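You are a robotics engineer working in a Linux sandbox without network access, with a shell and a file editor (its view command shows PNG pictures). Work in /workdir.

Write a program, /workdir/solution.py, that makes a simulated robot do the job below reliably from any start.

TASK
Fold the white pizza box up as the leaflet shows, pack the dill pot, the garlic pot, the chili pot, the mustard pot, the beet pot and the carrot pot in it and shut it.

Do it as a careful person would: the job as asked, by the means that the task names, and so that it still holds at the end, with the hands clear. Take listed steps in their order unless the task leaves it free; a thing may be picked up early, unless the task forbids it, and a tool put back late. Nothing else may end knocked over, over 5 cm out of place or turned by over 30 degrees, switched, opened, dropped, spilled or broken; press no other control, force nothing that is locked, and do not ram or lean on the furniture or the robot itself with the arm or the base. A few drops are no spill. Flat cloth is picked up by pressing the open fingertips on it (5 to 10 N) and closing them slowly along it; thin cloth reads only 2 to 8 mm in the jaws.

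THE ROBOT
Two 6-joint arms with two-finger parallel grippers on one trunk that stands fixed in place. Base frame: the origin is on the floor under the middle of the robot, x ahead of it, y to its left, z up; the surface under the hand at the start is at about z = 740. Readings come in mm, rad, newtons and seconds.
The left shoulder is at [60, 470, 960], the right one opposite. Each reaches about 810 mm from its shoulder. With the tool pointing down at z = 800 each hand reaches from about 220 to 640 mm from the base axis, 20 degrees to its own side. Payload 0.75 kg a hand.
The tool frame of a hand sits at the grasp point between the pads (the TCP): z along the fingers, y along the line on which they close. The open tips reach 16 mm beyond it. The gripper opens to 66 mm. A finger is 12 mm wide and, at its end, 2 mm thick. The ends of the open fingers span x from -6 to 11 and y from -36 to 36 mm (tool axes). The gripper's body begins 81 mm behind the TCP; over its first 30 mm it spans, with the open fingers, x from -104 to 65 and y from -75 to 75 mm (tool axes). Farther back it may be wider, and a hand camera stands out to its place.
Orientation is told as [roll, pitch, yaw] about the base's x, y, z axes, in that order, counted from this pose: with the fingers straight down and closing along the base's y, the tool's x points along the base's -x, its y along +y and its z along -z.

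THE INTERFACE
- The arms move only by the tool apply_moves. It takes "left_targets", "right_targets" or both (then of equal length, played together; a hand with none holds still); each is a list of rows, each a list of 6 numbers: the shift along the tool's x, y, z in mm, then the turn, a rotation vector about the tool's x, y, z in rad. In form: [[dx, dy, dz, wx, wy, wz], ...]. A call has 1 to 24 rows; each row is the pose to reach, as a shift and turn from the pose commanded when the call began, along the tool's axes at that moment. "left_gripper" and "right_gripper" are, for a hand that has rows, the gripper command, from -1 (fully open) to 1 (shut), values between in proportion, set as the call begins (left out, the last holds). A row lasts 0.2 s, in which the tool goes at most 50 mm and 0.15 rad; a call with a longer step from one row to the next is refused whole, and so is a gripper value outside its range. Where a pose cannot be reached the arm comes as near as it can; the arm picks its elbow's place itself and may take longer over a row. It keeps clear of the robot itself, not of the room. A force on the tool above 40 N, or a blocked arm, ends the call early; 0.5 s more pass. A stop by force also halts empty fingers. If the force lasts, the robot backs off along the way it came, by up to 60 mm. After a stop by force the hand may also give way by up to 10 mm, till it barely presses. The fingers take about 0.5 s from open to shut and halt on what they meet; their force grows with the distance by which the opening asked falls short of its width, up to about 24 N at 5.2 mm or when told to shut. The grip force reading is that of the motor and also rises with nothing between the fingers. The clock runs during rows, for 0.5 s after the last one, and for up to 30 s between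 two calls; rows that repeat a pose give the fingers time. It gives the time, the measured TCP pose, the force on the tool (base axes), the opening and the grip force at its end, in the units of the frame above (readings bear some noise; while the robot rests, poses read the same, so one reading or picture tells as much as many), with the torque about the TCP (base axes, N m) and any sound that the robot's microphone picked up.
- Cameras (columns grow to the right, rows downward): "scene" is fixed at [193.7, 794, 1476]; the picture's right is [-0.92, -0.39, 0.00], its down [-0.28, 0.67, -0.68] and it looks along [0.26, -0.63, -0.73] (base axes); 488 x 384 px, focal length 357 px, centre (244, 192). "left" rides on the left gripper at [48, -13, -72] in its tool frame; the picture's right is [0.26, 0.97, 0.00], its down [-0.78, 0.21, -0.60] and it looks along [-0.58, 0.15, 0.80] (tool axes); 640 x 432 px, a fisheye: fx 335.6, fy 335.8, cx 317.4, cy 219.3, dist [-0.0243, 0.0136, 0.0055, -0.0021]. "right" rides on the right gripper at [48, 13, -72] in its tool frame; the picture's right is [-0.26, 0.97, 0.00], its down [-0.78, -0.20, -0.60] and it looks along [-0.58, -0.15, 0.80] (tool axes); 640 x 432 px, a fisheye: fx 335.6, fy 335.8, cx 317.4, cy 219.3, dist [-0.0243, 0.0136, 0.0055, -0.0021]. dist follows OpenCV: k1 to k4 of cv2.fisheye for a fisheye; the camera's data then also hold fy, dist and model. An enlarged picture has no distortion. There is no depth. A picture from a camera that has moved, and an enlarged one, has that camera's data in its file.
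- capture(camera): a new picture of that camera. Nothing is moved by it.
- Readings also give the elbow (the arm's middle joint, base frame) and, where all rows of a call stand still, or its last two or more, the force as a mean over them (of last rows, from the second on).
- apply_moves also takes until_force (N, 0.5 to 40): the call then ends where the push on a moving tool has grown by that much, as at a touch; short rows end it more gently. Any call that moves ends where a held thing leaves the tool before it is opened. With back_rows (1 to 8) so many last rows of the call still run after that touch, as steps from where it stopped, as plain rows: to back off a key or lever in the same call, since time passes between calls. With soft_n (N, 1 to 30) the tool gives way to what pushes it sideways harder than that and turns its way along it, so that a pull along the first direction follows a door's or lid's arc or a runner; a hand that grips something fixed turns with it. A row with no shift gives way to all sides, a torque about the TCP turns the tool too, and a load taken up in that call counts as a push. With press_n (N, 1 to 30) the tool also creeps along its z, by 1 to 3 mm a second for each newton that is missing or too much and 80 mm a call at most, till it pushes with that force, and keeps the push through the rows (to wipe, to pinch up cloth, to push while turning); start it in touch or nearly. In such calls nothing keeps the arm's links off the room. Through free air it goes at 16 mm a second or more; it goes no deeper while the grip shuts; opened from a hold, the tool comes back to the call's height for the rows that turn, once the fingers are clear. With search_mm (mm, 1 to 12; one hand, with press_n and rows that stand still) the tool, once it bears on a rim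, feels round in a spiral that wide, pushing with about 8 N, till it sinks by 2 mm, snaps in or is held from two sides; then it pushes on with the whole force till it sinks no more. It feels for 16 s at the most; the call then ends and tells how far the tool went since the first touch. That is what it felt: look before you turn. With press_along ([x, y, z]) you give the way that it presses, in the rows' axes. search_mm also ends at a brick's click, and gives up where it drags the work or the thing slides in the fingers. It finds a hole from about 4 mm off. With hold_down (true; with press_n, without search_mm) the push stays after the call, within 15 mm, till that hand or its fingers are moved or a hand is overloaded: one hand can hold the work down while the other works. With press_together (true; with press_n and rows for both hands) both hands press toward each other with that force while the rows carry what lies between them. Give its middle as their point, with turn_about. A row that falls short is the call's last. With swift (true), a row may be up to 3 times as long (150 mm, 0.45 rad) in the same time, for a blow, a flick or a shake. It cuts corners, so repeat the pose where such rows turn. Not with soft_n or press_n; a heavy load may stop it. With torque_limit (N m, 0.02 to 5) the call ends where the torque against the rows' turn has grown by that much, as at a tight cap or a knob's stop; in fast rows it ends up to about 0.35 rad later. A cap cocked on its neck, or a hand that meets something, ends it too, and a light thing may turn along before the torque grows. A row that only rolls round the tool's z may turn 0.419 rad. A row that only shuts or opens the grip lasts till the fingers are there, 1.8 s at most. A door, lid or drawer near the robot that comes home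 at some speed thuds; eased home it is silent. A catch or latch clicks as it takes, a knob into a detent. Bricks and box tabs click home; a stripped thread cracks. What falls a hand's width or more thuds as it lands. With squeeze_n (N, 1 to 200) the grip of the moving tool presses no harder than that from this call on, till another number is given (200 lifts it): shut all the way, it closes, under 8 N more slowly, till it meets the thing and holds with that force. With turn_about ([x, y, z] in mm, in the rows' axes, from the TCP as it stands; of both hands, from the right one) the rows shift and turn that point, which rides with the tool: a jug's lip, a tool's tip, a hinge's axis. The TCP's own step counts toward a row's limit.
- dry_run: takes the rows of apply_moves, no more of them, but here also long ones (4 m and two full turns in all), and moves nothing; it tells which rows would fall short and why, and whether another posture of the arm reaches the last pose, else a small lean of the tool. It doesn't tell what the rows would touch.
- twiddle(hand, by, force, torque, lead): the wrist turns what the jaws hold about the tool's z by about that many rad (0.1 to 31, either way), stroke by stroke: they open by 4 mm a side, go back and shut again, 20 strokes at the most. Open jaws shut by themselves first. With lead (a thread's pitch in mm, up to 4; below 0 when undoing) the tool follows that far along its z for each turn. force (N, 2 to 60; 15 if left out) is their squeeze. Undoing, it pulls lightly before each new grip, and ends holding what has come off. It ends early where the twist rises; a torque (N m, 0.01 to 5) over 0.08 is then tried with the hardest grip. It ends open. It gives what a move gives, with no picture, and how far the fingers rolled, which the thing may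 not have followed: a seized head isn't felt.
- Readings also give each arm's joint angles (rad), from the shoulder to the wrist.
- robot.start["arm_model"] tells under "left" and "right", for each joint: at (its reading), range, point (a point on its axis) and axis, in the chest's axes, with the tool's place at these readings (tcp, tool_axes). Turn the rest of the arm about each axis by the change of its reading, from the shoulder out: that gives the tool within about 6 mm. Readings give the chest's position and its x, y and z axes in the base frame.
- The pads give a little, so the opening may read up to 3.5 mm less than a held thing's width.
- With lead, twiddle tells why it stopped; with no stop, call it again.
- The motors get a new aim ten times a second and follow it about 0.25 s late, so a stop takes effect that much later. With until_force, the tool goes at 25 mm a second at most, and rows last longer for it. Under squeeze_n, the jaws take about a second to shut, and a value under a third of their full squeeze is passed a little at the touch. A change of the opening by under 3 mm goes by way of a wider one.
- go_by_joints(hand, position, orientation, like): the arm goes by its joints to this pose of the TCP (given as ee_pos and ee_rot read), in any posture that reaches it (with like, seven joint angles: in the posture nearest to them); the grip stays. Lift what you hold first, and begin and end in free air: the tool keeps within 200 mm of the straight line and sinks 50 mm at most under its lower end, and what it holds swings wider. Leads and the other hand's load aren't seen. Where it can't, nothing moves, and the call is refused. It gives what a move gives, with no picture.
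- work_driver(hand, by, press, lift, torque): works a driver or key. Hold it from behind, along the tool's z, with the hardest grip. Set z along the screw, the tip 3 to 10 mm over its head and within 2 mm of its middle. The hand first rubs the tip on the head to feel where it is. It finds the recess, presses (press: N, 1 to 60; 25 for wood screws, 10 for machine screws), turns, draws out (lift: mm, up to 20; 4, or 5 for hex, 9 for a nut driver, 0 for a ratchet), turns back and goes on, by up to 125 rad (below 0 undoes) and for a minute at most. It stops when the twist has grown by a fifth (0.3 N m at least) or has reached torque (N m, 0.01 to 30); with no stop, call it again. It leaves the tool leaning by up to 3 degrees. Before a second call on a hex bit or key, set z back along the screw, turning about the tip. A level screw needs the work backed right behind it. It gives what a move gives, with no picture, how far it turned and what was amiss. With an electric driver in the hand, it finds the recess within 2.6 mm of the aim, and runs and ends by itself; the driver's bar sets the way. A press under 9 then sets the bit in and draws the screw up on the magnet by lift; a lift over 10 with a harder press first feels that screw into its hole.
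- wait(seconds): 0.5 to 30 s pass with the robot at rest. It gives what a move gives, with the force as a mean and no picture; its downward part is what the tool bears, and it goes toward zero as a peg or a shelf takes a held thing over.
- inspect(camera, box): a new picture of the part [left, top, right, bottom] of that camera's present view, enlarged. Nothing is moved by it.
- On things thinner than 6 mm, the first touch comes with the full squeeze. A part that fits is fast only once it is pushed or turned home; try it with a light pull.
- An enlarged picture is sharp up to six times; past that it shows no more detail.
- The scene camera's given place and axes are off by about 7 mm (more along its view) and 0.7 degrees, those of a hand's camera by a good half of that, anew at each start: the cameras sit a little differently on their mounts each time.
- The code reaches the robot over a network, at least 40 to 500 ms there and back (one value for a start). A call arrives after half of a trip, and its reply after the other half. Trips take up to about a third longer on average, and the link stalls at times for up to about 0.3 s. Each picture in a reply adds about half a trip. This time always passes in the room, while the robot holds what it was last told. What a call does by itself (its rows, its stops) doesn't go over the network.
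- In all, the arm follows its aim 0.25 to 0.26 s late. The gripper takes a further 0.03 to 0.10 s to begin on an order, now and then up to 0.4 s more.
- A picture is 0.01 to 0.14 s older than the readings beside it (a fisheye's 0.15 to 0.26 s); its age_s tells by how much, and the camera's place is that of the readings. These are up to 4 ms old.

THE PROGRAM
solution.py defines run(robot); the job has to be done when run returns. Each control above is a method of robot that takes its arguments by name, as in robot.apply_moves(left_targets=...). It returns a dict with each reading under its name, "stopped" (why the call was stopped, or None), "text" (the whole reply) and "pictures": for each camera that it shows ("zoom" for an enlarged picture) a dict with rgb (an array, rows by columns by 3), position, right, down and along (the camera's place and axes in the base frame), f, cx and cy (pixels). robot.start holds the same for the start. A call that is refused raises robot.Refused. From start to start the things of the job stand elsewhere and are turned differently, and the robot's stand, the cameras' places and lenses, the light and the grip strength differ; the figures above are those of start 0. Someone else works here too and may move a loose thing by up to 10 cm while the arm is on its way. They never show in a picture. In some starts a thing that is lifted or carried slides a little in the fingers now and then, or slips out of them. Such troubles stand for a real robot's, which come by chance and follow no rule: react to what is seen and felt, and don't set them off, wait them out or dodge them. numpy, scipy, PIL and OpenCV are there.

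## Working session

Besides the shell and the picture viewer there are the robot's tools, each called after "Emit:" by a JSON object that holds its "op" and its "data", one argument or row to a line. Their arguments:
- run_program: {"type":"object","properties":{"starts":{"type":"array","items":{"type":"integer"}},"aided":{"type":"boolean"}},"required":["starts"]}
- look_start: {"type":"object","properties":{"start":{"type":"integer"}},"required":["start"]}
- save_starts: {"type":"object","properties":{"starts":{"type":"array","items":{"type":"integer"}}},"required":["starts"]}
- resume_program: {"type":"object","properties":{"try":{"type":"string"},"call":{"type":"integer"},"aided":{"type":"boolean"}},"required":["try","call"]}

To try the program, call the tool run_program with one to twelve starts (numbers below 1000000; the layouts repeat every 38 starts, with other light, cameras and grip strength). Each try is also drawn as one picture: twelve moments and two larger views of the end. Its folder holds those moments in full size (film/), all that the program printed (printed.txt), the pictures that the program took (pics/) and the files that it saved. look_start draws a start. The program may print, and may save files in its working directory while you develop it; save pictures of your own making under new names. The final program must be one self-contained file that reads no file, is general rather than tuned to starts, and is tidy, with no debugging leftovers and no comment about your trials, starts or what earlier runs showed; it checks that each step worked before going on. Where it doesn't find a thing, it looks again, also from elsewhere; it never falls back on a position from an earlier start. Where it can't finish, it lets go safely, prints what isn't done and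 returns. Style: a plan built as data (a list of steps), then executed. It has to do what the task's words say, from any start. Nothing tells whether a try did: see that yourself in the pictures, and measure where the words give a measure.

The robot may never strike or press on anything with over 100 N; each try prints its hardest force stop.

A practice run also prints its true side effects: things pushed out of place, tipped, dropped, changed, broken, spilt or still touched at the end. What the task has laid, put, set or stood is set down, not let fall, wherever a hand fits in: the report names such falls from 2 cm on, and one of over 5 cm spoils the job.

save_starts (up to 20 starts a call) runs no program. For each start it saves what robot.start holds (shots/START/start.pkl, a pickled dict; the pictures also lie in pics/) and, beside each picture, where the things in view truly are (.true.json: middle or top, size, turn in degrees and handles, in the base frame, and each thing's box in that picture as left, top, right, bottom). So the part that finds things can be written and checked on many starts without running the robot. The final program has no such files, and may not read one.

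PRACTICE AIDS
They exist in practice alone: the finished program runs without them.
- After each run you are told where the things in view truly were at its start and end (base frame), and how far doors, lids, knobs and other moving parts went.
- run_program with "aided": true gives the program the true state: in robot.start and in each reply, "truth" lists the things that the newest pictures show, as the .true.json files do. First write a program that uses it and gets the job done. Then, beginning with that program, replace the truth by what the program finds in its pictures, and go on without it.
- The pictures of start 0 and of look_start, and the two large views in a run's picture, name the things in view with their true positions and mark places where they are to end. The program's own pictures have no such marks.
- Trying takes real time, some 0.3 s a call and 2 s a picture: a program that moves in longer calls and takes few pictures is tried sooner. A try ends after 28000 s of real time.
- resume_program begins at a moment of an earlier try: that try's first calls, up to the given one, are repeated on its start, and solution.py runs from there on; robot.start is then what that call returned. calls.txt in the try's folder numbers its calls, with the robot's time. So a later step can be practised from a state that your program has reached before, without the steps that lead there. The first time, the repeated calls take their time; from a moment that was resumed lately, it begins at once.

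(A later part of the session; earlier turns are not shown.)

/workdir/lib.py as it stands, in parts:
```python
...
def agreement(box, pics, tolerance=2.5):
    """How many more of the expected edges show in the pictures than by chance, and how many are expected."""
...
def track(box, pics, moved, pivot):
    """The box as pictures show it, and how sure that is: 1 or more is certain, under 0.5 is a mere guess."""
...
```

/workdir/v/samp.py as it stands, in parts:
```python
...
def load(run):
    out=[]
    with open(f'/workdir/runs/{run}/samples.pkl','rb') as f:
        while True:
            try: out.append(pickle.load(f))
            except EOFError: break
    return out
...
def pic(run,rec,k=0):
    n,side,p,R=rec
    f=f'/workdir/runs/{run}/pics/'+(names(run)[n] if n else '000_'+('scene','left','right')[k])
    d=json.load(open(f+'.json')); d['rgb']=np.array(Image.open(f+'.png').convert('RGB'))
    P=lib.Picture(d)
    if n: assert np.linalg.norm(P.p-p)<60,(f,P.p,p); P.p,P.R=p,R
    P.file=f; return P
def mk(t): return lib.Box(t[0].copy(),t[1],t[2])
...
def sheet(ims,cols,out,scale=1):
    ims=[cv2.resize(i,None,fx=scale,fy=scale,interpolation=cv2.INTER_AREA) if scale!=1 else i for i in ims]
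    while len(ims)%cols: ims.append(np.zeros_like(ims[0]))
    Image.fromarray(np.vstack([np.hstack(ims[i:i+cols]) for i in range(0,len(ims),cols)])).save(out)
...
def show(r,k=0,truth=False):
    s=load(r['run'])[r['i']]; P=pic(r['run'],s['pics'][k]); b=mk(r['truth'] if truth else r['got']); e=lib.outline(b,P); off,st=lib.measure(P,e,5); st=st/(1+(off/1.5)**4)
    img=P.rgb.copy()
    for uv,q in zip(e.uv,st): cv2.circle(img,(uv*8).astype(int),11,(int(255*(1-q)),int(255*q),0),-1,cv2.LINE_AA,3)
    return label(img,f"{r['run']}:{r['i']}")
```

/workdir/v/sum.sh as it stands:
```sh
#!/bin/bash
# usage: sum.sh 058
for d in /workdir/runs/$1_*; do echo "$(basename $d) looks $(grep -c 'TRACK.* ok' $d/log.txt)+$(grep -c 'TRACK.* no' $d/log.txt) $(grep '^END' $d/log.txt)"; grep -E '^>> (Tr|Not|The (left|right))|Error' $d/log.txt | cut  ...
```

```bash
cd /workdir; v/sum.sh 058
```

```text
058_start0 looks 83+9 END 1744 t=3069 real 1907 fw=90 wt=80 iw=99 bw=88 l=94 lf=85 ls=90 lfe=90 lbe=89 llw=91 rs=90 rfe=90 rbe=90 rlw=92
      1 >> Trouble (move pots out of the way): the right hand cannot reach there
      1 >> Trouble (roll the inner wall over until its tabs click): the inner wall is not in the fingers
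058_start1 looks 89+8 END 1822 t=2995 real 1935 fw=90 wt=77 iw=102 bw=88 l=95 lf=85 ls=90 lfe=90 lbe=89 llw=92 rs=90 rfe=90 rbe=89 rlw=95
      1 >> Trouble (roll the inner wall over until its tabs click): the robot is in its own way
      1 >> The right hand is not clear: the robot is in its own way
      1 >> Trouble (fold up the right lid wing): the left hand met something
      1 >> Trouble (shut the lid): the box cannot be made out
058_start10 looks 74+43 END 1777 t=3317 real 2036 fw=90 wt=78 iw=101 bw=38 l=14 lf=73 ls=90 lfe=90 lbe=89 llw=91 rs=90 rfe=90 rbe=90 rlw=88
      1 >> Trouble (move pots out of the way): the mustard pot is not in the fingers
      8 >> Trouble (pack the six pots): the box cannot be made out
      1 >> Not done: pack the six pots; shut the lid
058_start11 looks 86+11 END 1768 t=3358 real 2085 fw=90 wt=81 iw=98 bw=88 l=94 lf=85 ls=90 lfe=90 lbe=89 llw=90 rs=90 rfe=90 rbe=90 rlw=91
      1 >> Trouble (pack the six pots): the chili pot is not in the fingers
      1 >> Trouble (shut the lid): the box cannot be made out
058_start14 looks 4+0 END 279 t=630 real 375 
      5 >> Trouble (move pots out of the way): not found: the garlic pot
      1 >> Not done: move pots out of the way; fold up one side wall; fold up the other side wall; fold in the right front ear; fold in th
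058_start16 looks 87+5 END 1839 t=3041 real 1901 fw=90 wt=78 iw=101 bw=88 l=95 lf=85 ls=90 lfe=90 lbe=89 llw=91 rs=90 rfe=90 rbe=90 rlw=90
      1 >> Trouble (pack the six pots): the mustard pot is no longer there
      1 >> Trouble (pack the six pots): the carrot pot is not in the fingers
058_start18 looks 81+8 END 1775 t=2983 real 1889 fw=90 wt=79 iw=100 bw=88 l=95 lf=85 ls=90 lfe=90 lbe=89 llw=93 rs=90 rfe=90 rbe=90 rlw=89
      1 >> Trouble (pack the six pots): the dill pot is not in the fingers
      1 >> Trouble (shut the lid): the box cannot be made out
058_start19 looks 87+10 END 1782 t=3209 real 1965 fw=39 wt=43 iw=81 bw=88 l=95 lf=76 ls=90 lfe=87 lbe=90 llw=92 rs=90 rfe=86 rbe=90 rlw=90
058_start23 looks 85+12 END 1755 t=3255 real 2017 fw=89 wt=86 iw=93 bw=88 l=95 lf=85 ls=90 lfe=90 lbe=89 llw=92 rs=90 rfe=90 rbe=90 rlw=90
      1 >> Trouble (roll the inner wall over until its tabs click): the inner wall is not in the fingers
      1 >> Trouble (pack the six pots): the mustard pot is not in the fingers
      1 >> Trouble (shut the lid): the box cannot be made out
058_start26 looks 79+53 END 1902 t=3288 real 2159 fw=90 wt=80 iw=99 bw=42 l=14 lf=73 ls=89 lfe=90 lbe=88 llw=93 rs=89 rfe=90 rbe=88 rlw=87
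      1 >> Trouble (fold up the back wall and the lid): the box cannot be made out
      4 >> Trouble (shut the lid): the box cannot be made out
      1 >> Not done: shut the lid
058_start6 looks 88+5 END 1763 t=3300 real 1989 fw=90 wt=77 iw=102 bw=88 l=95 lf=85 ls=90 lfe=90 lbe=89 llw=93 rs=90 rfe=90 rbe=90 rlw=88
      1 >> Not yet done: roll the inner wall over until its tabs click
      1 >> Trouble (pack the six pots): the mustard pot has moved out of reach
      1 >> The right hand is not clear: the right hand cannot reach there
      1 >> Trouble (shut the lid): the right hand has missed the box
058_start9 looks 4+0 END 269 t=540 real 347 
      5 >> Trouble (move pots out of the way): not found: the garlic pot
      1 >> Not done: move pots out of the way; fold up one side wall; fold up the other side wall; fold in the right front ear; fold in th
```

```bash
cd /workdir; cat v/seg.sh; awk '/^== roll the inner/,/^== fold up the right lid/' runs/058_start19/log.txt | cut -c1-170 | tail -48; grep TRACK runs/058_start19/log.txt | tail -42 | cut -c1-30,100-200 | awk 'NR%3==1'
```

```text
#!/bin/bash
# seg.sh run pattern nlines
awk -v pat="$2" -v n="$3" '$0~"^== "pat{on=1} on{print; if(++c>=n) exit}' runs/$1/log.txt | sed -e 's/<[a-z_<]*:/:/' -e 's/ *$//' | cut -c1-170
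967 press<slide_jaws<prop_front: A -12 -0 2 B 34 -1 0 ph -2 w 46/0 F 5 5 13 | 48 4 74 82 80 84 82 | 1 0 -0  
968 press<prop_front<roll_front: A -12 -0 3 B 23 -1 32 ph 40 w 45/0 F 3 3 18 | 85 4 74 89 88 82 79 | 1 -0 -0  
969 swing<__init__<on_front: R 471 -51 265 w 66/0 F -1 0 1 | 85 4 74 89 88 82 79 | 1 -0 -0  
970 swing<__init__<on_front: R 104 -101 208 w 0/24 F 3 -2 -0 | 85 4 74 89 88 82 79 | 1 -0 -0  
971 swing<__init__<on_front: R 25 -110 121 w 0/24 F 3 -1 1 | 85 4 74 89 88 82 79 | 1 -1 -0  
972 to<__init__<on_front: R -12 -112 64 w 0/24 F 3 -1 2 | 85 4 76 89 88 82 79 | 1 -1 -0  
973 to<__init__<on_front: R -13 -113 64 w 0/24 F 2 0 0 | 85 4 76 89 88 82 79 | 1 -1 -0  
974 to<__init__<on_front: R -13 -113 64 w 0/24 F -4 1 -2 | 85 4 76 89 88 82 79 | 1 -1 -0  
975 to<__init__<on_front: R -11 -113 64 w 0/24 F -4 2 -3 | 85 4 77 89 88 82 79 | 1 -1 -0  
976 __init__<on_front<roll_front: R -15 -113 60 w 0/24 F 4 -1 5 | 86 6 92 89 89 82 79 | 1 -1 -0  
977 press<roll_front: R -17 -113 60 w 0/24 F 3 -1 16 | 87 6 92 89 91 82 79 | 1 -1 -0  
978 press<slide_jaws<roll_front: A -13 -1 3 B 29 -1 38 ph 40 w 54/0 F 3 3 9 | 87 7 92 89 89 82 79 | 1 -1 -0  
979 press<slide_jaws<roll_front: A -13 -1 4 B 37 -2 45 ph 40 w 65/0 F 3 2 8 | 87 7 92 89 89 82 79 | 1 -1 -0  
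980 roll_front: A -60 1 92 B 6 1 92 ph -0 w 66/0 F 1 1 -2 | 87 7 92 89 89 82 79 | 1 -1 -0  
981 roll_front: A -28 -1 88 B 20 -1 88 ph 0 w 48/0 F -3 -3 0 | 88 7 92 89 89 82 79 | 1 -1 -0  
982 roll_front: A -30 1 51 B 14 1 51 ph 0 w 44/0 F 1 -1 7 | 88 7 96 89 89 82 80 | 1 -1 -0  
983 roll_front: A -29 2 41 B 11 1 41 ph 0 w 40/0 F 0 0 7 | 90 8 112 90 90 83 82 | 1 -1 -0 2 
984 press<roll_front: A -31 2 32 B 5 1 32 ph 0 w 35/2 F 2 -1 13 | 90 13 114 90 90 83 83 | 3 -1 -0  
985 press<roll_front: A -28 2 28 B 4 2 28 ph 1 w 32/6 F 2 0 17 | 89 20 116 90 90 84 84 | 3 -1 -0  
986 press<roll_front: A -23 1 26 B 5 1 26 ph 0 w 28/11 F -2 -5 20 | 90 25 118 90 90 85 85 | 3 -1 0  
987 press<roll_front: A -17 2 21 B 5 2 21 ph 1 w 22/8 F -1 -2 17 | 90 38 117 90 90 86 86 | 3 -0 0 1 
988 press<roll_front: A -17 -3 7 B -1 -2 7 ph -0 w 16/9 F 1 1 0 | 90 47 124 90 90 87 87 | -2 -2 4 3 
989 press<roll_front: A -16 -4 7 B 6 -3 7 ph -0 w 22/0 F -1 2 1 | 90 53 119 90 90 88 88 | -2 -2 5  !! stopped in row 2 (left hand): the held thing left the tool; 
990 press<roll_front: A -14 -1 9 B -4 -1 9 ph 0 w 11/5 F 1 -0 -2 | 90 55 121 90 90 88 88 | -4 -0 2  
991 jaws<roll_front: A -13 -0 10 B -5 -0 10 ph 0 w 8/29 F -0 0 -3 | 91 58 121 90 90 88 88 | -5 1 1 1 
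992 press<roll_front: R -16 -115 56 w 0/24 F -8 1 18 | 90 59 120 90 90 88 88 | -5 1 1 2 
993 press<roll_front: R -16 -115 56 w 0/24 F -6 1 24 | 90 60 120 90 90 88 88 | -4 1 1 2 
994 jaws<roll_front: A -13 1 12 B -3 1 12 ph 0 w 10/10 F 2 3 0 | 90 70 108 90 90 88 88 | -4 0 1 2 
995 press<roll_front: R -14 -115 54 w 0/24 F -8 2 27 | 90 72 108 90 90 88 88 | -5 -0 2 2 
996 press<roll_front: R -14 -115 54 w 0/24 F -0 -0 -0 | 89 83 96 90 90 89 89 | -3 -0 2  !! heard: click, click | stopped in row 1 (left hand): the held thing left the too
997 press<roll_front: R -13 -114 53 w 0/24 F -0 -1 25 | 90 83 97 90 90 89 89 | -4 -0 2  
998 jaws<roll_front: A -13 0 12 B -3 0 12 ph 0 w 10/0 F -0 -1 -0 | 90 84 97 90 90 89 89 | -4 -0 2  
999 leave<roll_front: R -14 -115 54 w 0/24 F 2 -1 0 | 90 80 98 90 90 89 89 | -4 0 1  
1000 leave<roll_front: R -15 -113 56 w 0/24 F -1 0 -0 | 89 79 100 90 90 89 89 | -3 0 1  !! stopped in row 1 (left hand): the held thing left the tool; 
1001 rise<park<leave: R -11 -115 69 w 0/24 F -4 1 -3 | 90 77 102 90 90 89 89 | -3 0 1  
1002 swing<park<leave: R -9 -115 64 w 0/24 F -0 1 1 | 90 75 105 90 90 89 89 | -3 0 1  
1003 swing<park<leave: R 194 -86 213 w 66/0 F -3 2 -1 | 90 68 112 90 90 89 89 | -3 1 1  
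1004 swing<park<leave: R 466 -50 261 w 66/0 F -1 3 1 | 90 68 112 90 90 89 89 | -3 0 1  
1005 roll_front: A -21 4 16 B 9 5 17 ph 0 w 30/0 F -1 -2 0 | 88 56 96 89 89 88 88 | 5 3 1  
1006 leave<roll_front: A -19 3 108 B 11 3 109 ph 1 w 30/0 F -0 1 -2 | 54 42 76 85 85 87 87 | 3 8 1  
1007 swing<picture_from<look: A -20 2 105 B 10 2 106 ph 0 w 30/0 F 0 -0 2 | 54 42 76 85 85 87 87 | 3 8 1  
1008 swing<picture_from<look: A -97 10 121 B -65 -47 121 ph -0 w 66/0 F 2 3 0 | 54 42 76 85 85 87 87 | 3 8 1  
1009 jaws<picture<_p: A -97 10 121 B -65 -47 121 ph -0 w 66/0 F 2 3 0 | 54 42 76 85 85 87 87 | 3 8 1  
1010 TRACK 1 0.81 no fw [400.7 227.3] -6.0 fw=99 wt=82 iw=98 ls=86 lfe=90 lbe=87 rs=86 rfe=90 rbe=91 ERR [-1.1  1.2] -0.2 fw+45 wt+41 iw+22 lfe+5 rfe+5 0.1s
1011 swing<picture_from<look: A -43 -27 146 B 23 -27 146 ph 0 w 66/0 F -3 -3 0 | 54 42 76 85 85 87 87 | 3 8 1  
1012 jaws<picture<_p: A -43 -27 146 B 23 -27 146 ph 0 w 66/0 F -2 -3 -0 | 54 42 76 85 85 87 87 | 3 8 1  
1013 TRACK 2 0.91 ok fw [400.7 226.4] -5.8 fw=97 wt=82 iw=98 ls=86 lfe=90 lbe=88 rs=87 rfe=90 rbe=90 ERR [-0.7  0.4] -0.0 fw+43 wt+40 iw+22 lfe+5 rfe+5 0.4s
== fold up the right lid wing 1013 t=1723 real 1115
1144 TRACK 1 1.40 ok rlw [405.90 rlw=83 ERR [-0.4  0.2] -0.2 fw+37 wt+41 iw+22 lfe+5 rfe+5 0.2s
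1187 TRACK 1 1.79 ok llw [414.89 rlw=90 ERR [-0.2  0.6] -0.2 fw+39 wt+41 iw+23 lfe+6 rfe+6 0.3s
1262 TRACK 1 1.72 ok llw [440.90 rbe=90 rlw=89 ERR [-0.3 -0.5] 0.1 fw+39 wt+41 iw+23 lfe+6 rfe+6 0.4s
1281 TRACK 1 1.79 ok llw [412.90 rbe=90 rlw=89 ERR [-0.7  1. ] -0.1 fw+39 wt+41 iw+23 lfe+6 rfe+6 0.1s
1338 TRACK 1 1.50 ok lf [417.8 rfe=90 rbe=89 rlw=89 ERR [ 2.1 -0.4] -0.3 fw+39 wt+41 iw+23 lfe+6 rfe+6 0.5s
1416 TRACK 1 0.93 no lf [419.1 rfe=90 rbe=88 rlw=91 ERR [-0.3  0.6] 0.0 fw+27 wt+33 iw+21 lfe+6 rfe+6 0.4s
1433 TRACK 1 0.73 no  [394.6 1fe=90 rbe=87 rlw=89 ERR [-0.8 -0.7] -0.0 fw+33 wt+38 iw+23 lfe+6 rfe+6 0.1s
1479 TRACK 1 0.96 no bw,l [389 llw=94 rs=84 rfe=90 rbe=91 rlw=90 ERR [-1.6  0.5] 0.0 fw+38 wt+48 iw+19 lfe+7 rfe+7 1.6s
1496 TRACK 1 0.91 no  [402.5 1=93 rs=84 rfe=90 rbe=91 rlw=89 ERR [-1.1 -0.5] -0.4 fw+39 wt+47 iw+20 lfe+7 rfe+7 0.1s
1552 TRACK 1 1.52 ok  [402.7 1=93 rs=84 rfe=90 rbe=92 rlw=91 ERR [-1.   0.3] -0.1 fw+39 wt+47 iw+20 lf-6 lfe+7 rfe+7 0.1s
1656 TRACK 1 1.55 ok  [402.7 1=93 rs=84 rfe=90 rbe=92 rlw=91 ERR [-0.9 -0.1] -0.0 fw+43 wt+46 iw+20 lf-6 lfe+8 rfe+8 0.1s
1705 TRACK 1 1.45 ok  [403.3 1w=92 rs=84 rfe=90 rbe=92 rlw=90 ERR [-0.4  0.4] -0.1 fw+43 wt+47 iw+21 lfe+8 rfe+8 0.1s
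1724 TRACK 2 0.87 no  [410.4 2w=93 rs=84 rfe=94 rbe=92 rlw=90 ERR [-1.1  0.4] -0.1 fw+51 wt+47 iw+21 lf-6 lfe+8 rfe+13 0.1s
1733 TRACK 1 1.09 ok bw,l [409 llw=95 rs=83 rfe=90 rbe=92 rlw=90 ERR [-1.8  0.6] -0.0 fw+43 wt+47 iw+20 bw+4 l-5 lfe+8 rfe+8 0.8s
```

```bash
cd /workdir; for s in 0 1 16 10; do echo "-- $s"; grep -A9 -m1 'heard: click' runs/058_start$s/log.txt | sed -e 's/<[a-z_<]*:/:/' | cut -c1-175; done; grep -c 'held thing' runs/058_*/log.txt | tr '\n' ' '; grep -E '^(99[5-9]|100[0-5]) ' runs/058_start19/calls.txt | cut -c1-200
```

```text
-- 0
1010 press: R -13 -113 56 w 0/19 F -5 2 29 | 90 83 97 90 90 89 89 | -4 0 2 3 !! heard: click, click
1011 jaws: A -11 3 14 B -1 3 14 ph 0 w 10/4 F 0 -1 3 | 90 84 97 90 90 89 89 | -4 0 2 3 
1012 leave: R -14 -113 57 w 0/19 F 1 -0 3 | 90 84 97 90 90 89 89 | -4 0 2 1 
1013 leave: R 15 -131 136 w 0/19 F -4 2 -2 | 90 84 97 90 90 89 89 | -3 0 2  
1014 swing: R 17 -131 130 w 0/19 F -0 -0 0 | 90 84 97 90 90 89 89 | -3 0 2  
1015 swing: R 393 49 244 w 66/0 F -3 2 -1 | 90 84 97 90 90 89 89 | -3 0 2  
1016 swing: R 463 -88 261 w 66/0 F -2 2 1 | 90 84 97 90 90 89 89 | -3 0 2  
1017 roll_front: A -18 6 20 B 12 6 20 ph 0 w 30/0 F -3 -3 0 | 90 82 97 90 90 89 89 | -3 0 2  
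1018 leave: A -19 4 108 B 11 4 109 ph 1 w 30/0 F -0 -1 -2 | 90 82 97 90 90 89 89 | -3 0 2  
1019 swing: A -19 3 106 B 11 3 106 ph 0 w 30/0 F -0 -0 1 | 90 82 97 90 90 89 89 | -3 0 2  
-- 1
953 jaws: A -11 1 12 B -1 1 12 ph 0 w 10/6 F -0 -1 0 | 90 80 100 90 90 89 89 | -3 -0 1 4 !! heard: click, click
954 leave: R -12 -102 54 w 0/23 F -0 1 -0 | 90 80 100 90 90 89 89 | -2 -1 2 1 
955 leave: R -10 -101 58 w 0/23 F 1 0 2 | 90 80 100 90 90 89 89 | -1 -1 1  !! stopped in row 3 (left hand): the held thing left the tool; 
956 rise: R -9 -101 70 w 0/23 F -3 0 -3 | 90 80 100 90 90 89 89 | -1 -1 1  
957 swing: R -8 -101 66 w 0/23 F -1 0 1 | 90 80 100 90 90 89 89 | -1 -1 1  
958 swing: R -6 -78 125 w 66/0 F -1 0 -2 | 90 80 100 90 90 89 89 | -1 -1 1  
959 swing: R -0 -74 171 w 66/0 F -1 -0 -2 | 90 80 100 90 90 89 89 | -1 -1 1  !! right hand out of reach, : row 21 (row 21: the arm would meet the other arm; short by 4.0 mm an
>> Trouble (roll the inner wall over until its tabs click): the robot is in its own way
960 let_go: R -1 -74 171 w 66/0 F -0 0 -2 | 90 80 100 | -1 -1 1  !! right hand out of reach, : row 1 (row 1: the arm would meet the other arm; short by 17.0 mm and 0.017 rad)
>> The right hand is not clear: the robot is in its own way
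-- 16
1051 jaws: A -11 3 12 B -2 3 12 ph 0 w 10/4 F -2 -1 1 | 90 81 100 90 90 89 89 | -3 2 1 2 !! heard: click, click
1052 leave: R -14 -114 55 w 0/23 F 2 -2 2 | 90 81 100 90 90 89 89 | -3 2 2 1 
1053 leave: R 18 -131 132 w 0/24 F -4 0 -3 | 90 81 100 90 90 89 89 | -3 2 2  
1054 swing: R 20 -131 125 w 0/23 F 1 0 1 | 90 81 100 90 90 89 89 | -3 2 2  
1055 swing: R 370 67 228 w 66/0 F -4 3 -1 | 90 81 100 90 90 89 89 | -3 2 2  
1056 swing: R 476 -62 258 w 66/0 F -2 1 -1 | 90 81 100 90 90 89 89 | -3 2 2  
1057 roll_front: A -21 6 16 B 9 5 16 ph 0 w 30/0 F -1 -1 -0 | 90 79 100 90 90 89 89 | -3 2 2  
1058 leave: A -19 5 111 B 11 5 111 ph 1 w 30/0 F 1 1 -2 | 90 79 100 90 90 89 89 | -3 2 2  
1059 swing: A -20 4 108 B 11 4 108 ph 1 w 30/0 F -0 1 0 | 90 79 100 90 90 89 89 | -3 2 2  
1060 swing: A -99 10 132 B -66 -47 131 ph -0 w 66/0 F 1 3 0 | 90 79 100 90 90 89 89 | -3 2 2  
-- 10
968 jaws: A -15 -4 3 B -5 -4 3 ph -1 w 9/3 F 2 2 4 | 90 80 100 90 90 90 90 | -5 -5 1 3 !! heard: click, click
969 leave: R -14 -101 56 w 0/24 F -2 -0 2 | 90 80 100 90 90 90 90 | -5 -5 1 2 
970 leave: R 18 -119 131 w 0/24 F -3 1 -2 | 90 80 100 90 90 90 90 | -5 -5 1  
971 swing: R 19 -119 128 w 0/24 F 0 -1 0 | 90 80 100 90 90 90 90 | -5 -5 1  
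972 swing: R 211 81 232 w 66/0 F -2 1 -2 | 90 80 100 90 90 90 90 | -5 -5 1  
973 swing: R 388 27 236 w 66/0 F -1 0 -2 | 90 80 100 90 90 90 90 | -5 -5 1  
974 swing: R 392 -47 262 w 66/0 F -1 1 -1 | 90 80 100 90 90 90 90 | -5 -5 1  
975 roll_front: A -24 -5 5 B 6 -5 5 ph 0 w 30/0 F 3 3 -2 | 90 79 100 90 90 90 90 | -9 -5 1  
976 leave: A -25 -5 92 B 5 -5 92 ph 0 w 30/0 F 0 0 -2 | 90 79 100 90 90 90 90 | -9 -5 1  
977 swing: A -26 -6 89 B 4 -6 89 ph -0 w 30/0 F 0 -0 0 | 90 79 100 90 90 90 90 | -9 -5 1  
runs/058_start0/log.txt:4 runs/058_start1/log.txt:3 runs/058_start10/log.txt:4 runs/058_start11/log.txt:2 runs/058_start14/log.txt:0 runs/058_start16/log.txt:2 runs/058_start18/log.txt:4 runs/058_start19/log.txt:11 runs/058_start23/log.txt:4 runs/058_start26/log.txt:8 runs/058_start6/log.txt:4 runs/058_start9/log.txt:0 995 1691.5 s apply_moves
996 1692.5 s apply_moves
997 1694.1 s apply_moves
998 1696.3 s apply_moves
999 1698.1 s apply_moves
1000 1699.0 s apply_moves
1001 1700.2 s apply_moves
1002 1701.7 s go_by_joints
1003 1707.3 s apply_moves
1004 1711.5 s apply_moves
1005 1712.8 s apply_moves
```

```bash
cd /workdir; f(){ sed -E 's/ (fw|wt|iw|ls|lfe|lbe|rs|rfe|rbe)=[-0-9]+//g' | cut -c1-150; }; echo 26; awk '/^== fold up the back wall/{on=1} on' runs/058_start26/log.txt | grep -E 'TRACK|^==|^>>' | f | head -48; for s in 1 23; do echo $s; awk '/^== shut/{on=1} on' runs/058_start$s/log.txt | grep -E 'TRACK|^==|^>>' | f; done
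```

```text
26
== fold up the back wall and the lid 1357 t=2124 real 1406
1367 TRACK 1 1.11 ok  [396.2 147.6] -6.9 lf=70 llw=92 rlw=86 ERR [0.  0.2] 0.2  0.1s
1370 TRACK 1 0.81 no  [396.4 148.2] -7.0 lf=70 llw=93 rlw=86 ERR [-0.4  0.8] 0.1  0.1s
1373 TRACK 2 0.90 ok  [396.2 148.6] -7.0 lf=70 llw=93 rlw=87 ERR [-0.3  1.2] 0.0  0.1s
1398 TRACK 1 0.97 no bw,l [399.4 153.1] -6.9 bw=16 l=-3 lf=71 llw=92 rlw=86 ERR [1.9 2.3] 0.1 bw+16 0.6s
1401 TRACK 2 0.90 ok bw,l [399.4 152.9] -6.9 bw=15 l=-2 lf=71 llw=92 rlw=86 ERR [2. 2.] -0.0 bw+15 1.2s
1417 TRACK 1 0.63 no bw,l [396.1 150.2] -7.1 bw=46 l=10 lf=73 llw=94 rlw=86 ERR [0.5 1.9] -0.2 l-4 0.6s
1420 TRACK 2 0.49 no bw,l [396.4 150. ] -7.0 bw=45 l=11 lf=73 llw=94 rlw=86 ERR [0.7 1.7] -0.1 l-4 1.2s
1423 TRACK 3 0.48 no bw,l [396.5 150.3] -7.0 bw=46 l=10 lf=73 llw=94 rlw=86 ERR [0.6 2.1] -0.0 l-4 4.3s
1426 TRACK 4 0.47 no bw,l [396.9 150.4] -7.0 bw=45 l=10 lf=73 llw=94 rlw=86 ERR [1.  2.2] 0.0 l-4 5.5s
1430 TRACK 5 0.50 no bw,l [398.9 150.3] -6.7 bw=44 l=12 lf=72 llw=93 rlw=88 ERR [2.4 2.3] 0.3  8.2s
>> Trouble (fold up the back wall and the lid): the box cannot be made out
1434 TRACK 1 0.58 no bw,l [397.2 150. ] -6.9 bw=46 l=9 lf=74 llw=93 rlw=85 ERR [1.3 1.8] 0.0 l-5 0.6s
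1437 TRACK 2 0.48 no bw,l [396.8 150.2] -7.1 bw=45 l=12 lf=72 llw=93 rlw=88 ERR [0.9 1.9] -0.1  1.4s
1440 TRACK 3 0.44 no bw,l [396.6 150.4] -7.1 bw=45 l=11 lf=73 llw=94 rlw=86 ERR [0.8 2.1] -0.2  4.1s
1444 TRACK 4 0.44 no bw,l [396.8 150.4] -7.1 bw=45 l=12 lf=73 llw=94 rlw=87 ERR [1.  2.2] -0.2  6.8s
1448 TRACK 5 0.53 ok bw,l [397.2 150.7] -7.1 bw=45 l=11 lf=73 llw=93 rlw=87 ERR [1.3 2.5] -0.2  10.1s
1474 TRACK 1 0.87 no bw,l [396.  150.8] -7.0 bw=50 l=5 lf=72 llw=94 rlw=85 ERR [0.5 3.7] -0.1 bw+7 l-10 0.9s
1477 TRACK 2 0.61 no bw,l [396.  149.7] -7.0 bw=47 l=9 lf=72 llw=94 rlw=87 ERR [0.6 2.7] -0.1 bw+4 l-5 1.3s
1480 TRACK 3 0.52 no bw,l [396.2 149.2] -7.0 bw=46 l=11 lf=71 llw=94 rlw=87 ERR [0.7 2.1] -0.1 l-4 4.3s
1484 TRACK 4 0.57 no bw,l [396.2 149.1] -7.0 bw=46 l=10 lf=73 llw=94 rlw=86 ERR [0.9 2.1] -0.1 l-4 5.1s
1488 TRACK 5 0.55 ok bw,l [396.3 148.9] -7.1 bw=45 l=12 lf=73 llw=94 rlw=86 ERR [1.  1.8] -0.1  5.6s
== pack the six pots 1488 t=2484 real 1662
1503 TRACK 1 0.63 no  [403.8 163.7] -6.1 bw=44 l=12 lf=73 llw=94 rlw=87 ERR [-0.1  0.8] -0.1  0.1s
1506 TRACK 2 0.72 no  [404.  164.5] -6.1 bw=44 l=12 lf=73 llw=94 rlw=87 ERR [-0.1  1.6] -0.1  0.2s
1509 TRACK 3 0.66 no  [403.4 164.6] -6.1 bw=44 l=12 lf=72 llw=93 rlw=85 ERR [-0.6  1.7] -0.2  1.2s
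1512 TRACK 4 0.63 no  [405.7 164.6] -6.0 bw=45 l=11 lf=73 llw=93 rlw=88 ERR [1.6 1.8] 0.0  1.5s
1515 TRACK 5 0.67 ok  [405.6 164.7] -6.0 bw=45 l=11 lf=73 llw=93 rlw=88 ERR [1.5 2. ] 0.0 l-4 2.3s
1568 TRACK 1 0.98 no  [404.7 164.1] -6.0 bw=45 l=12 lf=73 llw=93 rlw=88 ERR [0.7 1.2] 0.0  0.1s
1571 TRACK 2 0.87 no  [404.3 164. ] -6.1 bw=45 l=12 lf=72 llw=93 rlw=88 ERR [0.3 1.1] -0.1  0.2s
1574 TRACK 3 0.85 ok  [404.5 164.2] -6.0 bw=45 l=11 lf=71 llw=93 rlw=87 ERR [0.5 1.4] -0.0  0.9s
1615 TRACK 1 1.01 ok  [404.5 164.1] -6.0 bw=45 l=12 lf=71 llw=93 rlw=87 ERR [0.5 1.2] -0.0  0.1s
1660 TRACK 1 0.96 no  [404.5 164.4] -6.1 bw=44 l=12 lf=71 llw=93 rlw=87 ERR [0.5 1.6] -0.1  0.1s
1663 TRACK 2 0.80 no  [404.3 164.1] -6.1 bw=44 l=13 lf=71 llw=93 rlw=87 ERR [0.3 1.3] -0.2  0.2s
1666 TRACK 3 0.81 ok  [404.9 164.3] -6.0 bw=44 l=12 lf=70 llw=93 rlw=86 ERR [0.9 1.5] -0.0  0.8s
1706 TRACK 1 1.05 ok  [404.5 164. ] -5.9 bw=44 l=12 lf=70 llw=94 rlw=87 ERR [0.6 1.1] 0.1  0.1s
1749 TRACK 1 1.10 ok  [404.2 164. ] -5.9 bw=45 l=12 lf=71 llw=94 rlw=87 ERR [0.2 1.1] 0.1  0.1s
1793 TRACK 1 0.80 no  [404.  163.7] -6.0 bw=44 l=12 lf=71 llw=94 rlw=87 ERR [0.1 0.8] -0.0  0.1s
1796 TRACK 2 0.88 ok  [404.4 163.9] -6.1 bw=44 l=12 lf=71 llw=93 rlw=88 ERR [0.5 1. ] -0.1  0.1s
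1799 TRACK 1 1.00 no  [404.3 163.8] -6.0 bw=44 l=12 lf=71 llw=93 rlw=88 ERR [0.4 0.9] -0.0  0.1s
1802 TRACK 2 0.90 ok  [404.2 163.8] -6.1 bw=44 l=12 lf=71 llw=93 rlw=87 ERR [0.3 0.9] -0.1  0.1s
1806 TRACK 1 1.08 ok  [404.4 164.5] -6.1 bw=44 l=13 lf=72 llw=93 rlw=87 ERR [0.4 1.6] -0.1  0.1s
== shut the lid 1806 t=3055 real 1974
1819 TRACK 1 0.50 no  [411.  203.5] -6.5 bw=43 l=13 lf=72 llw=93 rlw=87 ERR [0.2 1.2] -0.2  0.1s
1822 TRACK 2 0.62 no  [411.1 204.4] -6.5 bw=44 l=12 lf=73 llw=93 rlw=87 ERR [0.3 2.1] -0.3  0.1s
1825 TRACK 3 0.54 no  [410.8 204.3] -6.6 bw=43 l=12 lf=72 llw=93 rlw=85 ERR [0.  1.9] -0.3  0.7s
1828 TRACK 4 0.51 no  [412.6 204.4] -6.4 bw=44 l=11 lf=73 llw=93 rlw=88 ERR [1.8 2.2] -0.2  1.0s
1831 TRACK 5 0.59 ok  [412.5 204.6] -6.4 bw=45 l=11 lf=73 llw=93 rlw=88 ERR [1.7 2.4] -0.1  1.4s
1
== shut the lid 1738 t=2797 real 1810
1749 TRACK 1 1.35 ok  [410.1 203. ] -5.9 bw=43 l=14 lf=73 llw=92 rlw=95 ERR [0.3 0.2] 0.1 wt+5 iw-4 0.1s
1753 TRACK 1 1.70 ok bw,l [410.2 203.9] -5.8 bw=45 l=10 lf=75 llw=92 rlw=94 ERR [0.1 1.1] 0.1 wt+5 iw-4 l-5 0.9s
1793 TRACK 1 1.94 ok bw,l [406.9 198.3] -4.4 bw=85 l=96 lf=88 llw=92 rlw=94 ERR [ 0.1 -1.4] -0.0 wt+5 iw-4 ls+4 0.9s
1797 TRACK 1 0.35 no bw,l [406.6 200.1] -4.6 bw=88 l=94 lf=88 llw=92 rlw=94 ERR [-0.3  0.4] -0.2 wt+5 iw-4 ls+4 rs+4 0.7s
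1800 TRACK 2 0.36 no bw,l [406.6 199.7] -4.6 bw=87 l=95 lf=88 llw=92 rlw=94 ERR [-0.3 -0.1] -0.2 wt+5 iw-4 rs+4 1.3s
1803 TRACK 3 0.38 no bw,l [406.8 199.6] -4.6 bw=86 l=96 lf=88 llw=92 rlw=94 ERR [-0.2 -0.2] -0.2 wt+5 iw-4 ls+4 rs+4 2.1s
1806 TRACK 4 0.38 no bw,l [406.8 199.5] -4.6 bw=86 l=96 lf=88 llw=92 rlw=94 ERR [-0.1 -0.3] -0.2 wt+5 iw-4 ls+4 rs+4 2.8s
1810 TRACK 5 0.39 no bw,l [406.8 199.7] -4.5 bw=86 l=96 lf=88 llw=92 rlw=94 ERR [-0.1 -0.1] -0.1 wt+5 iw-4 ls+4 rs+4 3.6s
>> Trouble (shut the lid): the box cannot be made out
1814 TRACK 1 0.35 no bw,l [407.  199.9] -4.6 bw=88 l=93 lf=88 llw=92 rlw=94 ERR [0.1 0.2] -0.2 wt+5 iw-4 rs+4 0.6s
1817 TRACK 2 0.36 no bw,l [406.9 199.6] -4.7 bw=86 l=95 lf=88 llw=92 rlw=94 ERR [ 0.2 -0.2] -0.3 wt+5 iw-4 1.2s
1820 TRACK 3 2.18 ok bw,l [406.8 196.7] -4.7 bw=83 l=99 lf=88 llw=92 rlw=94 ERR [ 0.2 -3. ] -0.2 fw+4 wt+5 iw-4 bw-5 l+4 ls+4 rs+4 2.1s
>> The box is folded, packed and shut.
23
== shut the lid 1662 t=3004 real 1853
1673 TRACK 1 1.28 ok  [409.1 205.3] -6.3 bw=36 l=-3 lf=75 llw=92 rlw=90 ERR [0.2 0.4] -0.4 wt-5 iw+6 0.1s
1677 TRACK 1 1.77 ok bw,l [409.1 207.2] -6.3 bw=37 l=-4 lf=72 llw=92 rlw=90 ERR [0.7 2.2] -0.4 wt-5 iw+6 0.6s
1719 TRACK 1 0.36 no bw,l [406.7 205.1] -5.5 bw=86 l=96 lf=88 llw=92 rlw=90 ERR [-0.2  0.3] -0.1 wt-4 iw+5 0.6s
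1722 TRACK 2 0.36 no bw,l [406.6 205.2] -5.6 bw=86 l=95 lf=88 llw=92 rlw=90 ERR [-0.3  0.4] -0.3 wt-4 iw+5 rs+4 1.2s
1725 TRACK 3 0.42 no bw,l [406.3 205. ] -5.5 bw=86 l=95 lf=88 llw=92 rlw=90 ERR [-0.5  0.1] -0.2 wt-4 iw+5 3.7s
1728 TRACK 4 1.15 ok bw,l [406.2 203.1] -5.6 bw=84 l=97 lf=88 llw=92 rlw=90 ERR [-0.5 -1.7] -0.3 wt-4 iw+5 bw-4 5.0s
1733 TRACK 1 0.35 no bw,l [406.8 205.1] -5.5 bw=86 l=96 lf=88 llw=92 rlw=90 ERR [-0.1  0.3] -0.1 wt-4 iw+5 rs+4 0.6s
1736 TRACK 2 0.38 no bw,l [406.7 204.8] -5.6 bw=86 l=95 lf=88 llw=92 rlw=90 ERR [-0.2  0. ] -0.2 wt-4 iw+5 rs+4 1.2s
1739 TRACK 3 0.41 no bw,l [406.6 205.1] -5.5 bw=86 l=96 lf=88 llw=92 rlw=90 ERR [-0.3  0.2] -0.2 wt-4 iw+5 rs+4 2.1s
1742 TRACK 4 0.41 no bw,l [406.5 204.8] -5.6 bw=86 l=96 lf=88 llw=92 rlw=90 ERR [-0.3 -0. ] -0.2 wt-4 iw+5 rs+4 3.2s
1746 TRACK 5 0.42 no bw,l [406.5 204.9] -5.5 bw=86 l=96 lf=88 llw=92 rlw=90 ERR [-0.4  0. ] -0.2 wt-4 iw+5 rs+4 3.9s
>> Trouble (shut the lid): the box cannot be made out
1751 TRACK 1 0.35 no bw,l [406.7 205. ] -5.5 bw=88 l=94 lf=88 llw=92 rlw=90 ERR [-0.1  0.2] -0.1 wt-4 iw+5 rs+4 0.7s
1754 TRACK 2 1.88 ok bw,l [406.5 202.4] -5.5 bw=83 l=99 lf=88 llw=92 rlw=90 ERR [-0.  -2.4] -0.2 fw+4 wt-4 iw+5 bw-5 l+4 rs+4 1.5s
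>> The box is folded, packed and shut.
```

```bash
cd /workdir; cat v/ev.py v/rep.py; cat > /tmp/c.py <<'E'
import sys; sys.path.insert(0,'/workdir/v')
from samp import *
from lib import *
ims=[]
for run,n in (('058_start26',1430),('058_start1',1810)):
    S=load(run); i=[i for i,s in enumerate(S) if s['kind']=='track' and s['pics'][-1][0]==n][0]; s=S[i]
    pics=[pic(run,r) for r in s['pics']]
    g,sure=track(mk(s['prior']),pics,s['moved'],s['pivot']); print(run,sure,track.info,[np.round(agreement(g,[p])) for p in pics])
    ims+=[show(dict(run=run,i=i,got=s['got']),k) for k in range(3)]
sheet(ims,3,'/tmp/a.png')
E
python /tmp/c.py
```

```text
import os; os.environ['OMP_NUM_THREADS']='1'; os.environ['OPENBLAS_NUM_THREADS']='1'
import sys,time,glob; sys.path.insert(0,'/workdir/v')
from samp import *
from multiprocessing import Pool
cv2.setNumThreads(1)
pat=sys.argv[1]; filt=sys.argv[2] if len(sys.argv)>2 else ''; every=int(sys.argv[3]) if len(sys.argv)>3 else 1
def one(run):
    out=[]; last=None; lastmv=()
    for i,s in enumerate(load(run)):
        if s['kind']!='track' or not re.search(filt,s['step']) or i%every: continue
        try: P=[pic(run,r) for r in s['pics']]
        except AssertionError: continue
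        mv=s['moved']
        if len(mv)>8: mv=lastmv
        elif len(mv)>1: mv=tuple(n for n in mv if n not in lib.SIDES)
        if s['step'].startswith('roll') and s['prior'][2]['inner wall']>84 and s['truth'][2]['wall top']>60: mv=()
        lastmv=s['moved']=mv; b=mk(s['prior'])
        if last and every==1:
            g,t=last
            if np.allclose(t[0],b.centre): b.centre,b.yaw=g.centre.copy(),g.yaw
            b.angle={n:g.angle[n] if b.angle[n]==t[2][n] else b.angle[n] for n in b.angle}
        if s['step'].startswith('shut') and s['truth'][2]['lid']>40 and b.angle['lid']<30: b.angle.update({'back wall':88,'lid':93,'lid flap':88})
        t0=time.process_time(); b,sure=lib.track(b,P,s['moved'],s.get('pivot',np.r_[P[0].p[:2],740])); ok=sure>=1
        out.append(dict(run=run,i=i,step=s['step'],moved=s['moved'],ok=ok,got=(b.centre,b.yaw,b.angle),truth=s['truth'],prior=s['prior'],info=lib.track.info,time=time.process_time()-t0,n=len(P),eye=P[0].p))
        g=mk((b.centre,b.yaw,dict(b.angle)))
        if not ok: g=mk(s['truth']); g.angle=b.angle|{n:g.angle[n] for n in mv}
        if not ok and np.linalg.norm(b.centre-g.centre)>4: g=mk(s['truth'])
        last=g,s['truth']
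    return out
if __name__=='__main__':
    runs=sorted(os.path.basename(r) for r in glob.glob(f'/workdir/runs/{pat}'))
    with Pool(2) as p: R=sum(p.map(one,runs,1),[])
    pickle.dump(R,open('/tmp/ev.pkl','wb'))
import sys; sys.path.insert(0,'/workdir/v')
from samp import *
import collections
np.set_printoptions(precision=1,suppress=True,linewidth=220)
R=pickle.load(open('/tmp/ev.pkl','rb')); AB=lambda n:''.join(w[0] for w in n.split())
lim=float(sys.argv[1]) if len(sys.argv)>1 else 7
st=collections.defaultdict(list); bad=[]
for r in R:
    g,t=mk(r['got']),mk(r['truth']); h=lib.PANELS[r['moved'][0]].hinge if r['moved'] and set(r['moved'])!=set(lib.SIDES) else (0,0)
    d=t.local(g.at(*h))[:2]-h; e={n:g.angle[n]-t.angle[n] for n in r['moved']}
    if 'wall top' in e: e['inner wall']+=e.pop('wall top')
    if 'back wall' in e: e['lid']+=e['back wall']
    if r['step'].startswith('fold up the back') and t.angle['back wall']<3 and g.angle['back wall']>10: e={}
    e.update({n:g.angle[n]-t.angle[n] for n in lib.HINGES if n not in r['moved'] and abs(g.angle[n]-t.angle[n])>9 and n.endswith(('side','wing','back ear'))})
    r['d'],r['e']=d,e; m=max([abs(v) for v in e.values()]+[0]); f,x,doubt,mar=r['info'][:4]
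    st[r['step'][:24]].append((np.linalg.norm(d)*r['ok'],m*r['ok'],f/max(x,1)+.35,r['time'],r['ok'],*d))
    if (np.linalg.norm(d)>3.8 or m>lim) and (r['ok'] or len(sys.argv)>3): bad.append(f"{r['run'][1:3]}/{r['run'].split('start')[1]}:{r['i']} {'ok' if r['ok'] else 'NO'} {d} "+' '.join(f'{AB(n)}{t.angle[n]:.0f}{v:+.0f}' for n,v in e.items() if abs(v)>lim/2)+f' fit {f/max(x,1)+.35:.2f} n{x:.0f} sp{doubt:.1f} m{np.array(mar)}')
for k,v in st.items():
    v=np.array(v); print(f'{k:25}',len(v),'pos',np.percentile(v[:,0],[50,90,100]),'ang',np.percentile(v[:,1],[50,90,100]),'fit %.2f %.2f'%(v[:,2].min(),np.median(v[:,2])),'t %.2f'%v[:,3].mean(),'ok %.2f'%v[:,4].mean(),'why fit/sp/m',[sum(f(r['info']) for r in R if r['step'][:24]==k) for f in (lambda i:int(i[0]<.27*i[1]),lambda i:int(i[2]>1),lambda i:int(min(i[3],default=9)<4))])
print(len(bad)); print('\n'.join(bad[:int(sys.argv[2]) if len(sys.argv)>2 else 45]))
058_start26 0.4956147157005691 (np.float64(132.94381192431769), np.float64(982.3712714944597), np.float64(0.43343447140625013), [np.float64(82.73746859625375)]) [array([ 30., 201.]), array([ 15., 165.]), array([ 20., 185.]), array([ 22., 187.]), array([ 47., 246.])]
058_start1 0.3852250026542718 (np.float64(352.4258339563444), np.float64(602.4530755044531), np.float64(2.595885503562371), [np.float64(269.31897191974787)]) [array([ 65., 107.]), array([ 67., 122.]), array([58., 95.]), array([ 70., 112.]), array([ 93., 166.])]
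```

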